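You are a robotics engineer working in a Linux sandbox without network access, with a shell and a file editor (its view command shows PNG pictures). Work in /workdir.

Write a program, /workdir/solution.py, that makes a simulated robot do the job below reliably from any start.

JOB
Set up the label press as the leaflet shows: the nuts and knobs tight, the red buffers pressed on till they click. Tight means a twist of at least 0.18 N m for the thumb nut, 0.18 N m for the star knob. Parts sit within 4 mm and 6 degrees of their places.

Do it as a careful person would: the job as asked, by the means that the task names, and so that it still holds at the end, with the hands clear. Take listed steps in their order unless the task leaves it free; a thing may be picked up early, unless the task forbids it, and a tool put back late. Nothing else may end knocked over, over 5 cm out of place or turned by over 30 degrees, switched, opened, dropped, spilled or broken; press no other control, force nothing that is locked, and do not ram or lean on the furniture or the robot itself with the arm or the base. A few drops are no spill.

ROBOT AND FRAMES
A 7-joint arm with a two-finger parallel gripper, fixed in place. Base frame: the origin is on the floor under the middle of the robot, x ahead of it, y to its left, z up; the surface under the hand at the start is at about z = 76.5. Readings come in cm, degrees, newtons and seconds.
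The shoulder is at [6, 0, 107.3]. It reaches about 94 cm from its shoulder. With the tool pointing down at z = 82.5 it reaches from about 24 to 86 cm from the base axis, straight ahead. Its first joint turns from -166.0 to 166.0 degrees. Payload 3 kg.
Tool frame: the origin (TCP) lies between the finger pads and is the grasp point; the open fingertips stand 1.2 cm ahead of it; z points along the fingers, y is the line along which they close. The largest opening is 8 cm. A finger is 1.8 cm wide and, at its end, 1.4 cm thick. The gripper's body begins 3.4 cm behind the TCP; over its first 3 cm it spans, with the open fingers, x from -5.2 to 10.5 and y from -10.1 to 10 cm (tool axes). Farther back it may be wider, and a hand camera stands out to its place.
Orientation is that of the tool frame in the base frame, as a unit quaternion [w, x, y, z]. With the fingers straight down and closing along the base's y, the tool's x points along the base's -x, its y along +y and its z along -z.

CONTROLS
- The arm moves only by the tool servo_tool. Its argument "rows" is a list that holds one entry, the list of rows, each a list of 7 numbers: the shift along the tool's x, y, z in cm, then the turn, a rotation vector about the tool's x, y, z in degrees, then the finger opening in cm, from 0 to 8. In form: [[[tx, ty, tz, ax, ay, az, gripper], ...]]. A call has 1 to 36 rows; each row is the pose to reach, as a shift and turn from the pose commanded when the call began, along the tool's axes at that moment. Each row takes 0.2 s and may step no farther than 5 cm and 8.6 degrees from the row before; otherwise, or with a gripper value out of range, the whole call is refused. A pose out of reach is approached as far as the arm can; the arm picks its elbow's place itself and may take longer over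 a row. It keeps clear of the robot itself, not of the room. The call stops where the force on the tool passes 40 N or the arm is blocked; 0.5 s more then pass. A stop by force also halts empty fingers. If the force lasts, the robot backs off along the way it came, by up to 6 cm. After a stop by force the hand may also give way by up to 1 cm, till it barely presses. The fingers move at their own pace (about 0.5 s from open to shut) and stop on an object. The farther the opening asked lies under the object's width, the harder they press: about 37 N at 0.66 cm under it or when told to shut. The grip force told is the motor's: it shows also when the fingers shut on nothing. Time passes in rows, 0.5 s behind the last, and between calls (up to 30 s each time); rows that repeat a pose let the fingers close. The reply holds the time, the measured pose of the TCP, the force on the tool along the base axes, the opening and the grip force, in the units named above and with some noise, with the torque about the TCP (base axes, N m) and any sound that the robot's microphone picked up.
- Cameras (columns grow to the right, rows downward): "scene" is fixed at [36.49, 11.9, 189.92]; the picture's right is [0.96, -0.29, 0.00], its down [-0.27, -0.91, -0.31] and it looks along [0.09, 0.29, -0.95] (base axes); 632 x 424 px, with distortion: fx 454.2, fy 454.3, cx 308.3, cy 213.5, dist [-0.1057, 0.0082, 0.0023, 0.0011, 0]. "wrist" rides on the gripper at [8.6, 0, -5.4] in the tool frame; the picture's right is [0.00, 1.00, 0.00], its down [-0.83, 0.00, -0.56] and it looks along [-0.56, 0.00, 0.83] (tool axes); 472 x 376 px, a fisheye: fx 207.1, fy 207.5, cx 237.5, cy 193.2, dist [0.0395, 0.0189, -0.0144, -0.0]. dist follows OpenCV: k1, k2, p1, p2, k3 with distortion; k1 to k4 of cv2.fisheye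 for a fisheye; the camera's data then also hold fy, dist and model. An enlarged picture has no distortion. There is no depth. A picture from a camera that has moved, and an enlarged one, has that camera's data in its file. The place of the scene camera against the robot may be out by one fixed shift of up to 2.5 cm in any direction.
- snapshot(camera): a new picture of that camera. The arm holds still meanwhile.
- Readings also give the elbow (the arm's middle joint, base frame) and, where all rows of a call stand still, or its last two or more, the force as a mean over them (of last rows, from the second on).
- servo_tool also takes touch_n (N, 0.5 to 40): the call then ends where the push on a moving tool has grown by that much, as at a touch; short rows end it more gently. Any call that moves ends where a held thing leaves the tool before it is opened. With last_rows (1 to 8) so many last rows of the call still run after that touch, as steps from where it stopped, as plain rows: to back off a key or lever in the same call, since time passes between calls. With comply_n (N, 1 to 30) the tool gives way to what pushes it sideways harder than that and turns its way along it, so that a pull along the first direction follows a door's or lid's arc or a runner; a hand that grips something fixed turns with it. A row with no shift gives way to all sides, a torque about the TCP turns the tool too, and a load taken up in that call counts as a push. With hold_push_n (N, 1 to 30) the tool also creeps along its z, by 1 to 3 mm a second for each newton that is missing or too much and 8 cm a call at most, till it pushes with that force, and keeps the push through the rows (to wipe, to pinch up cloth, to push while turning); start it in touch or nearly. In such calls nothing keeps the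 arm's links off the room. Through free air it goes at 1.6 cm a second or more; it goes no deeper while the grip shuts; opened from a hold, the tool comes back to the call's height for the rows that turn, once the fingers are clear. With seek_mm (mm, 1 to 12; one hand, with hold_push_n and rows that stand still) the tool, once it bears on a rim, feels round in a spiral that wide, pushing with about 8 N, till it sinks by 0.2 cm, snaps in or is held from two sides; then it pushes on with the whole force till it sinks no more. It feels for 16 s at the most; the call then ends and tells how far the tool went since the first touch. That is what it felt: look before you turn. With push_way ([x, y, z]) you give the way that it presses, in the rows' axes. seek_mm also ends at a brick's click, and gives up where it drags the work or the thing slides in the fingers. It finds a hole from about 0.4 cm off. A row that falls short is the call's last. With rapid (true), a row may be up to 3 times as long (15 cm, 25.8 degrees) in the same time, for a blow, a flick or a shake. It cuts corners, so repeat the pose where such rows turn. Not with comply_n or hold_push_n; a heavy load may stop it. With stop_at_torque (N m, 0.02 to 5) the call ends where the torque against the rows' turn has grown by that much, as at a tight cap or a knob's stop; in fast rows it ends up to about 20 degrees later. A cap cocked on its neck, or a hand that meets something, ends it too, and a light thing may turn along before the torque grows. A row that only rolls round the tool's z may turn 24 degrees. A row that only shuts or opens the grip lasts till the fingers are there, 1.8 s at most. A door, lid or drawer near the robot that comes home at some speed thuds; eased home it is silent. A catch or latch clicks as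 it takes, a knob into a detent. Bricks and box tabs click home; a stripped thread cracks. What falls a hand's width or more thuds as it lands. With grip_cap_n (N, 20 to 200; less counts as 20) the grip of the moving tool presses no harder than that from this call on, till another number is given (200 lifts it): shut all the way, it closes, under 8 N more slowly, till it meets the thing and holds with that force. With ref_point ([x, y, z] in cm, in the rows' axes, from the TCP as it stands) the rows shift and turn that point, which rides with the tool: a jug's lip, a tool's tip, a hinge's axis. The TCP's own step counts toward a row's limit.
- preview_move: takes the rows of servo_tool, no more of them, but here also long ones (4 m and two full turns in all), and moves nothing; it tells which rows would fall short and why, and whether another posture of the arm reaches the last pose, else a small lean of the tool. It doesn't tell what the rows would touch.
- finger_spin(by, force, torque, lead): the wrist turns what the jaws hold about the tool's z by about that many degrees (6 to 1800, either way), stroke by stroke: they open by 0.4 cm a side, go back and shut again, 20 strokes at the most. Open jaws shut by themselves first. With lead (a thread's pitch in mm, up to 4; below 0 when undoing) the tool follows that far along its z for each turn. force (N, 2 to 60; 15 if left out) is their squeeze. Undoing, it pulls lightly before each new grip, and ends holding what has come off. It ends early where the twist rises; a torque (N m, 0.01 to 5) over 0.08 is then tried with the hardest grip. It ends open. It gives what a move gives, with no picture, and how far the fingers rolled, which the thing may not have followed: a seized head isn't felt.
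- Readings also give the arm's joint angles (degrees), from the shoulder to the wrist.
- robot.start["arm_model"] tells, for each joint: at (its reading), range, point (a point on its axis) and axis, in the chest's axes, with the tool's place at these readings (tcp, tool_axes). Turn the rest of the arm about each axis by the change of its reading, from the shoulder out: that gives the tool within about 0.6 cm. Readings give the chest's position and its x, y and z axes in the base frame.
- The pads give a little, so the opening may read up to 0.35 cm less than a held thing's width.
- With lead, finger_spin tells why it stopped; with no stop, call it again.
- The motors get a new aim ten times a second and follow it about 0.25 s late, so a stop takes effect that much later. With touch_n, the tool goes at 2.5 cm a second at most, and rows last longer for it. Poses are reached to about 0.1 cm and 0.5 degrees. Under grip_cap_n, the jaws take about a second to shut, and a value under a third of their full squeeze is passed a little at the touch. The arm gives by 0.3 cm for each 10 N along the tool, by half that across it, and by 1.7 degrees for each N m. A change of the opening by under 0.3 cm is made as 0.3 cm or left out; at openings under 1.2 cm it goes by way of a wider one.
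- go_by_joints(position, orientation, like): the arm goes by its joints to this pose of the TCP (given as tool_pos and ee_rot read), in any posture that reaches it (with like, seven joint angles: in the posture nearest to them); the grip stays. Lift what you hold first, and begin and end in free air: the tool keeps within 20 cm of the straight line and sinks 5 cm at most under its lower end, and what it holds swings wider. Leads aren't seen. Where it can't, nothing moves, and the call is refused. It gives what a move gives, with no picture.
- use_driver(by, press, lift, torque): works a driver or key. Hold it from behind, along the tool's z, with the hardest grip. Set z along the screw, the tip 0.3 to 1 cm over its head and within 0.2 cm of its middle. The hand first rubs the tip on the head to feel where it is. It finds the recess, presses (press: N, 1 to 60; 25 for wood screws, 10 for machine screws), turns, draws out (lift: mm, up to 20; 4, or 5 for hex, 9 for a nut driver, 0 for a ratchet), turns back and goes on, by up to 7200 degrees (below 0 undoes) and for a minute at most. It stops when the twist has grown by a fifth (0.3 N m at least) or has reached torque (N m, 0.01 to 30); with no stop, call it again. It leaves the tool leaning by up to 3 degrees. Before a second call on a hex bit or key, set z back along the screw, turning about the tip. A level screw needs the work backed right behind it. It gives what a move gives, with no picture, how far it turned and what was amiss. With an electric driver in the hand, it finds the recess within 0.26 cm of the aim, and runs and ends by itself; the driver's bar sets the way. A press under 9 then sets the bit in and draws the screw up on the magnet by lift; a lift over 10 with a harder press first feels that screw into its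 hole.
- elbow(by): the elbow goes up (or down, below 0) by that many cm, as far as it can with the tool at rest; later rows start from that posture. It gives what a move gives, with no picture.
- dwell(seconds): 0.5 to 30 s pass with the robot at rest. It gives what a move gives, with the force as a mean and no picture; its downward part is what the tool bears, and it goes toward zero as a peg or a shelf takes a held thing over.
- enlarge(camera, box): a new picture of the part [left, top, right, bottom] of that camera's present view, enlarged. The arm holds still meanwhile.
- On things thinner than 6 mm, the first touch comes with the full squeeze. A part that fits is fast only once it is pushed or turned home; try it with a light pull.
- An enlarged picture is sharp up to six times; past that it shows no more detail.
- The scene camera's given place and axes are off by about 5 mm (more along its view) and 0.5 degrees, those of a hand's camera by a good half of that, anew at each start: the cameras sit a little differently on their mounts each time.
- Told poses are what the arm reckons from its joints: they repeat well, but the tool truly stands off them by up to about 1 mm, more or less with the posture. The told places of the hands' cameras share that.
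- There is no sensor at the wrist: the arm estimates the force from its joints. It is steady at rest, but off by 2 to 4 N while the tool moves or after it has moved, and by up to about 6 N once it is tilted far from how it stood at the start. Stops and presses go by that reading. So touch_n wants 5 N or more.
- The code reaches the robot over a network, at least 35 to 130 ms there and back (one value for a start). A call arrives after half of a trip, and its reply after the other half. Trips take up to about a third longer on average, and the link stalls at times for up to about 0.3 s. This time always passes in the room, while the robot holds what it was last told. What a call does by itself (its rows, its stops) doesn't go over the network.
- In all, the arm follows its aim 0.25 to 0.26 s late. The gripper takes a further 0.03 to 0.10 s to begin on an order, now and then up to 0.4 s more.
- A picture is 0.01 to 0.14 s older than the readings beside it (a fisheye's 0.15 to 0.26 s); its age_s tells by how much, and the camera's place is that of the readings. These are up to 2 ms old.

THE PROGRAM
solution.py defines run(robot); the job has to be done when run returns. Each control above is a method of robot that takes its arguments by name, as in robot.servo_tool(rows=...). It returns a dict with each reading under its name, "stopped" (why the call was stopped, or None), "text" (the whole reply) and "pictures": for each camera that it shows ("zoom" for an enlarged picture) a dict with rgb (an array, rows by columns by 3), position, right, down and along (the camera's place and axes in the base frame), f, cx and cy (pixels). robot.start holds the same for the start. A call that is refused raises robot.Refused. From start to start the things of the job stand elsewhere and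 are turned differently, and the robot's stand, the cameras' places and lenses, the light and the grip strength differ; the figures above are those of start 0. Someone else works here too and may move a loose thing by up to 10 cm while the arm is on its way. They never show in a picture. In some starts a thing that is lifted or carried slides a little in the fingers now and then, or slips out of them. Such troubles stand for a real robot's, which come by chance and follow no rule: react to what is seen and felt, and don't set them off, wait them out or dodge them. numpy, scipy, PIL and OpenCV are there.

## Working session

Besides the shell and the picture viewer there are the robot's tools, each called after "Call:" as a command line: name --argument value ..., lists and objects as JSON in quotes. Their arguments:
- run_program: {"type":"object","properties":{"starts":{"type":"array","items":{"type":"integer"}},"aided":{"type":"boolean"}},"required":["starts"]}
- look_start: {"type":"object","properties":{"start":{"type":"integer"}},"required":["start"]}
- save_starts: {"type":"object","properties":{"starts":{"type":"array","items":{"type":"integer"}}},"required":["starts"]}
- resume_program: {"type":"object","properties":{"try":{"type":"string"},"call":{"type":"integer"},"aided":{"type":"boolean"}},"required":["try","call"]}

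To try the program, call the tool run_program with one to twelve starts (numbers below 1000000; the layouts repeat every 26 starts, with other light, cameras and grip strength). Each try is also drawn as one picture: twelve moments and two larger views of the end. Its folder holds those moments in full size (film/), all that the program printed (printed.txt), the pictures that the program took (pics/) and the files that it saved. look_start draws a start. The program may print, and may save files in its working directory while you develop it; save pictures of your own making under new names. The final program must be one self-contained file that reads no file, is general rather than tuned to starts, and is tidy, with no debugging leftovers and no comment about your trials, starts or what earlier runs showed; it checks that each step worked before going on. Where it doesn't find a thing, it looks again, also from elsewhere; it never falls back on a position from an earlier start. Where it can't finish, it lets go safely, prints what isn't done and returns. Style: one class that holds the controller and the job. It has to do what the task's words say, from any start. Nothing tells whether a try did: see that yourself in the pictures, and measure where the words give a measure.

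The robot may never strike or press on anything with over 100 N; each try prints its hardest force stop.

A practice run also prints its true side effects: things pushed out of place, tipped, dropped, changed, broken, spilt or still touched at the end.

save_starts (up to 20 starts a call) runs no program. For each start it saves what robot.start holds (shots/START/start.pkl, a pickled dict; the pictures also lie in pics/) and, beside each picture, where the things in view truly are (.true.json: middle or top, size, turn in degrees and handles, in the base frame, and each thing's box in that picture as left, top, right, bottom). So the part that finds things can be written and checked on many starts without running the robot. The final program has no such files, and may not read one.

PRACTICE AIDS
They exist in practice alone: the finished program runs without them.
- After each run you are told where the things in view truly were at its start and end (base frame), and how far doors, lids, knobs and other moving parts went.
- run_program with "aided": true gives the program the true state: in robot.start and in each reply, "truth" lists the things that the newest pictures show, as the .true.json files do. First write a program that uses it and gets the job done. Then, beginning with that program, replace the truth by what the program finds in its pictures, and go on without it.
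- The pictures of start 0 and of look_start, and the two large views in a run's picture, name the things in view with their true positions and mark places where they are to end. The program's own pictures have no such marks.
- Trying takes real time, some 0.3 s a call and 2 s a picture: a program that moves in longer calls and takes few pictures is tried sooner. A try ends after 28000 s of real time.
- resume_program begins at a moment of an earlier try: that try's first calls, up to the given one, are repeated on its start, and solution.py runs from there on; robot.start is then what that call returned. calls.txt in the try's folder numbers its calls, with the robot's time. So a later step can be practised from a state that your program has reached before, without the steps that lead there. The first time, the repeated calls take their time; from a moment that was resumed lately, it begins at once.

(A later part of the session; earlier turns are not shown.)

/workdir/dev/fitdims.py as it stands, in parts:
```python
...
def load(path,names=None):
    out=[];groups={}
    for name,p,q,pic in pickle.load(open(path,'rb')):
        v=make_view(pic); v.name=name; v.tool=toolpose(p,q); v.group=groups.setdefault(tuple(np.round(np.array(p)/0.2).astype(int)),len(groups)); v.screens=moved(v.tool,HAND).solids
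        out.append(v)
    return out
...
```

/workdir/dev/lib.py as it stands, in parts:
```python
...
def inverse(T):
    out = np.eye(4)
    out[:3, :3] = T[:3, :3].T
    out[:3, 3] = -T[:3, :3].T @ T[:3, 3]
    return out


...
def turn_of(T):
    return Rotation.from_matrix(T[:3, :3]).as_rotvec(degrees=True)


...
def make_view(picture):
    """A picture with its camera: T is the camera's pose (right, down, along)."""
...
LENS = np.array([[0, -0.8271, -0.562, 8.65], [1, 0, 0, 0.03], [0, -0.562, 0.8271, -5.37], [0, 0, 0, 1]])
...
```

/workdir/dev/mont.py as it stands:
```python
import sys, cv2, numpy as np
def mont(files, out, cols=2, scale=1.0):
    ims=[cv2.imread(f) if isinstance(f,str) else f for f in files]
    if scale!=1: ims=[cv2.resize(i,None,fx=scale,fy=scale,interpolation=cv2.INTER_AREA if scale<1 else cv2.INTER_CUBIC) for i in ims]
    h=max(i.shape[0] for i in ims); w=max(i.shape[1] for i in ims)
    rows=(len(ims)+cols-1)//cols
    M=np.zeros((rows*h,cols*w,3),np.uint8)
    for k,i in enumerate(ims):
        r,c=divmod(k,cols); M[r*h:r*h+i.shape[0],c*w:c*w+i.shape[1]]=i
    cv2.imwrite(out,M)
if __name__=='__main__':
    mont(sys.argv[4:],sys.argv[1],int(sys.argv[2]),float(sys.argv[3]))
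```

```bash
cd /workdir; export OMP_NUM_THREADS=1 OPENBLAS_NUM_THREADS=1; cat > dev/t4.py <<'EOF'
import sys; sys.path.insert(0,'/workdir/dev')
from util import *
import lib as S
np.set_printoptions(precision=3,suppress=True,linewidth=150)
for s in range(16):
    st=pickle.load(open(f'/workdir/shots/{s}/start.pkl','rb'))
    T=np.eye(4);T[:3,:3]=S.Rotation.from_quat(np.roll(st['ee_rot'],-1)).as_matrix();T[:3,3]=st['tool_pos']
    L=S.inverse(T)@S.make_view(st['pictures']['wrist']).T
    print(s,L[:3,3],S.turn_of(S.inverse(S.LENS)@L),st['ee_rot'],st['tool_pos'])
EOF
python3 dev/t4.py; cat runs/011_start1/pics/045_zoom.json; echo;  cat runs/011_start1/pics/006_zoom.json; echo; cat runs/011_start1/pics/005_wrist.json
```

```text
0 [ 8.68   0.107 -5.38 ] [-0.021 -0.026  0.05 ] [0.0, -0.001, 1.0, 0.0] [33.46, 43.84, 110.91]
1 [ 8.54 -0.07 -5.36] [-0.103  0.012 -0.04 ] [0.0, 0.0, 1.0, 0.0] [46.52, 13.79, 101.41]
2 [ 8.64   0.085 -5.36 ] [ 0.078  0.129 -0.055] [0.0, 0.002, 1.0, 0.0] [42.98, 10.98, 107.91]
3 [ 8.58   0.053 -5.4  ] [-0.013  0.064  0.008] [0.0, 0.001, 1.0, 0.0] [39.42, 11.52, 107.27]
4 [ 8.73  -0.021 -5.39 ] [0.033 0.092 0.012] [0.0, 0.0, 1.0, -0.001] [37.33, 30.95, 110.51]
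5 [ 8.56  0.   -5.37] [-0.029 -0.052  0.047] [0.0, 0.0, 1.0, 0.0] [40.02, 27.45, 109.62]
6 [ 8.68 -0.08 -5.35] [-0.033  0.027 -0.065] [0.0, 0.0, 1.0, 0.0] [42.34, -11.37, 106.97]
7 [ 8.741  0.01  -5.353] [-0.057 -0.011  0.025] [-0.001, 0.0, 1.0, 0.0] [34.61, 33.98, 105.49]
8 [ 8.53  0.06 -5.36] [-0.057 -0.007  0.082] [0.0, 0.0, 1.0, 0.0] [36.31, -19.66, 103.39]
9 [ 8.64  0.11 -5.35] [ 0.049 -0.016 -0.029] [0.0, 0.0, 1.0, 0.0] [14.87, 52.63, 104.22]
10 [ 8.73   0.027 -5.4  ] [ 0.049 -0.065  0.066] [0.0, -0.001, 1.0, 0.0] [47.01, -2.28, 100.93]
11 [ 8.72  -0.022 -5.34 ] [-0.067 -0.076  0.062] [0.0, -0.001, 1.0, 0.001] [34.63, 28.5, 111.27]
12 [ 8.7    0.037 -5.37 ] [ 0.091 -0.035  0.013] [0.0, -0.001, 1.0, 0.0] [36.62, 42.29, 106.34]
13 [ 8.61  0.08 -5.39] [-0.005 -0.079  0.001] [0.0, 0.0, 1.0, 0.0] [54.59, -3.53, 109.71]
14 [ 8.56   0.097 -5.39 ] [-0.     0.145 -0.003] [0.0, -0.001, 1.0, 0.0] [38.85, 29.0, 110.32]
15 [ 8.72  -0.023 -5.35 ] [ 0.049 -0.059  0.08 ] [0.0, -0.001, 1.0, 0.0] [42.18, -10.08, 104.18]
{"position": [50.59, 17.14, 85.7], "right": [-0.9043, -0.4267, 0.0059], "down": [-0.3502, 0.7499, 0.5612], "along": [-0.244, 0.5055, -0.8277], "f": 664.1, "cx": 265.3, "cy": 251.2, "age_s": 0.159}
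{"position": [27.45, 46.57, 101.23], "right": [0.5746, 0.8184, -0.0022], "down": [0.6768, -0.4737, 0.5635], "along": [0.4601, -0.3253, -0.8261], "f": 299.5, "cx": 240.0, "cy": 407.2, "age_s": 0.187}
{"position": [27.45, 46.58, 101.22], "right": [0.5748, 0.8182, -0.0023], "down": [0.6766, -0.4738, 0.5636], "along": [0.4601, -0.3255, -0.826], "f": 207.1, "cx": 237.5, "cy": 193.2, "fy": 207.5, "dist": [0.0395, 0.0189, -0.0144, -0.0], "model": "fisheye", "age_s": 0.168}
```

```bash
cd /workdir; export OMP_NUM_THREADS=1 OPENBLAS_NUM_THREADS=1; python3 - <<'EOF'
import pickle
L=pickle.load(open('/workdir/runs/010_start3/log.pkl','rb'))
print(type(L), len(L))
x=L[0] if isinstance(L,list) else L
def d(x,ind=0):
    if isinstance(x,dict): return {k:d(v) for k,v in x.items()}
    if isinstance(x,(list,tuple)) and len(x)>7: return ('list',len(x))
    if isinstance(x,(list,tuple)): return [d(v) for v in x]
    return getattr(x,'shape',x) if not isinstance(x,str) else x[:20]
print(d(x))
L=pickle.load(open('/workdir/runs/006_start0/log.pkl','rb')); print(d(L[0]))
EOF
```

```text
<class 'tuple'> 3
[(4, 4), (4, 4), ('list', 32)]
['board', [31.27, 43.59, 86.57], [-0.001, -0.382, 0.924, -0.001], {'position': (3,), 'right': (3,), 'down': (3,), 'along': (3,), 'f': 272.6, 'cx': 237.1, 'cy': 110.9, 'age_s': 0.222, 'rgb': (472, 472, 3)}]
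```

```bash
cd /workdir; export OMP_NUM_THREADS=1 OPENBLAS_NUM_THREADS=1; cat > dev/t4.py <<'EOF'
import sys; sys.path.insert(0,'/workdir/dev')
from util import *
import lib as S
np.set_printoptions(precision=3,suppress=True,linewidth=150)
L=pickle.load(open('/workdir/runs/006_start0/log.pkl','rb'))
out=[]
for tag,p,q,pic in L:
    T=np.eye(4);T[:3,:3]=S.Rotation.from_quat(np.roll(q,-1)).as_matrix();T[:3,3]=p
    M=S.inverse(T)@S.make_view(pic).T
    out.append(np.r_[M[:3,3],S.turn_of(S.inverse(S.LENS)@M)])
out=np.array(out); print(out[::8]); print(np.median(out,0),out.std(0))
EOF
python3 dev/t4.py
```

```text
[[ 8.606  0.145 -5.358 -0.05  -0.078  0.004]
 [ 8.606  0.145 -5.368 -0.049 -0.096  0.029]
 [ 8.58   0.151 -5.364 -0.028 -0.093  0.064]
 [ 8.705  0.047 -5.377 -0.058  0.099 -0.065]
 [ 8.519  0.054 -5.402  0.032 -0.098  0.164]
 [ 8.602  0.066 -5.386  0.025  0.061 -0.094]
 [ 8.597  0.135 -5.366 -0.027 -0.025  0.039]
 [ 8.509 -0.028 -5.366 -0.046 -0.048  0.078]
 [ 8.737  0.009 -5.346 -0.026  0.021 -0.073]
 [ 8.723  0.024 -5.351  0.057  0.024 -0.08 ]
 [ 8.544  0.084 -5.385  0.063  0.049  0.011]
 [ 8.629  0.126 -5.388  0.006 -0.093  0.094]
 [ 8.705  0.109 -5.37  -0.001  0.007 -0.054]
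 [ 8.485  0.03  -5.337 -0.083 -0.065  0.027]]
[ 8.599  0.083 -5.367 -0.028 -0.026  0.029] [0.074 0.055 0.022 0.047 0.061 0.074]
```

```bash
cd /workdir; export OMP_NUM_THREADS=1 OPENBLAS_NUM_THREADS=1; cat > dev/t4.py <<'EOF'
import sys; sys.path.insert(0,'/workdir/dev')
from util import *
import lib as S
np.set_printoptions(precision=3,suppress=True,linewidth=150)
L=pickle.load(open('/workdir/runs/006_start0/log.pkl','rb'))
A=[];b=[];last=None
for tag,p,q,pic in L:
    if p==last: continue
    last=p
    R=S.Rotation.from_quat(np.roll(q,-1)).as_matrix()
    V=S.make_view(pic).T; R2=V[:3,:3]@S.LENS[:3,:3].T
    A.append(np.hstack([R2,np.eye(3)])); b.append(V[:3,3]-p)
x=np.linalg.lstsq(np.vstack(A),np.hstack(b),rcond=None)[0]; print(x)
res=np.array([bb-a@x for a,bb in zip(A,b)]); print(res.std(0)); print(res[:30:2])
EOF
python3 dev/t4.py
```

```text
[ 8.621 -0.003 -5.861 -0.07   0.097 -0.497]
[0.021 0.015 0.027]
[[-0.012  0.011  0.001]
 [ 0.007  0.008  0.002]
 [ 0.015 -0.009  0.008]
 [ 0.003  0.019  0.008]
 [-0.077 -0.016 -0.02 ]
 [ 0.028 -0.01  -0.002]
 [-0.01   0.005 -0.009]
 [ 0.026  0.001 -0.01 ]
 [-0.033  0.014  0.01 ]
 [-0.038 -0.024 -0.016]
 [-0.007  0.019  0.036]
 [ 0.011 -0.032  0.006]
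 [-0.005 -0.005  0.031]
 [ 0.017 -0.006 -0.013]
 [ 0.015 -0.024  0.014]]
```

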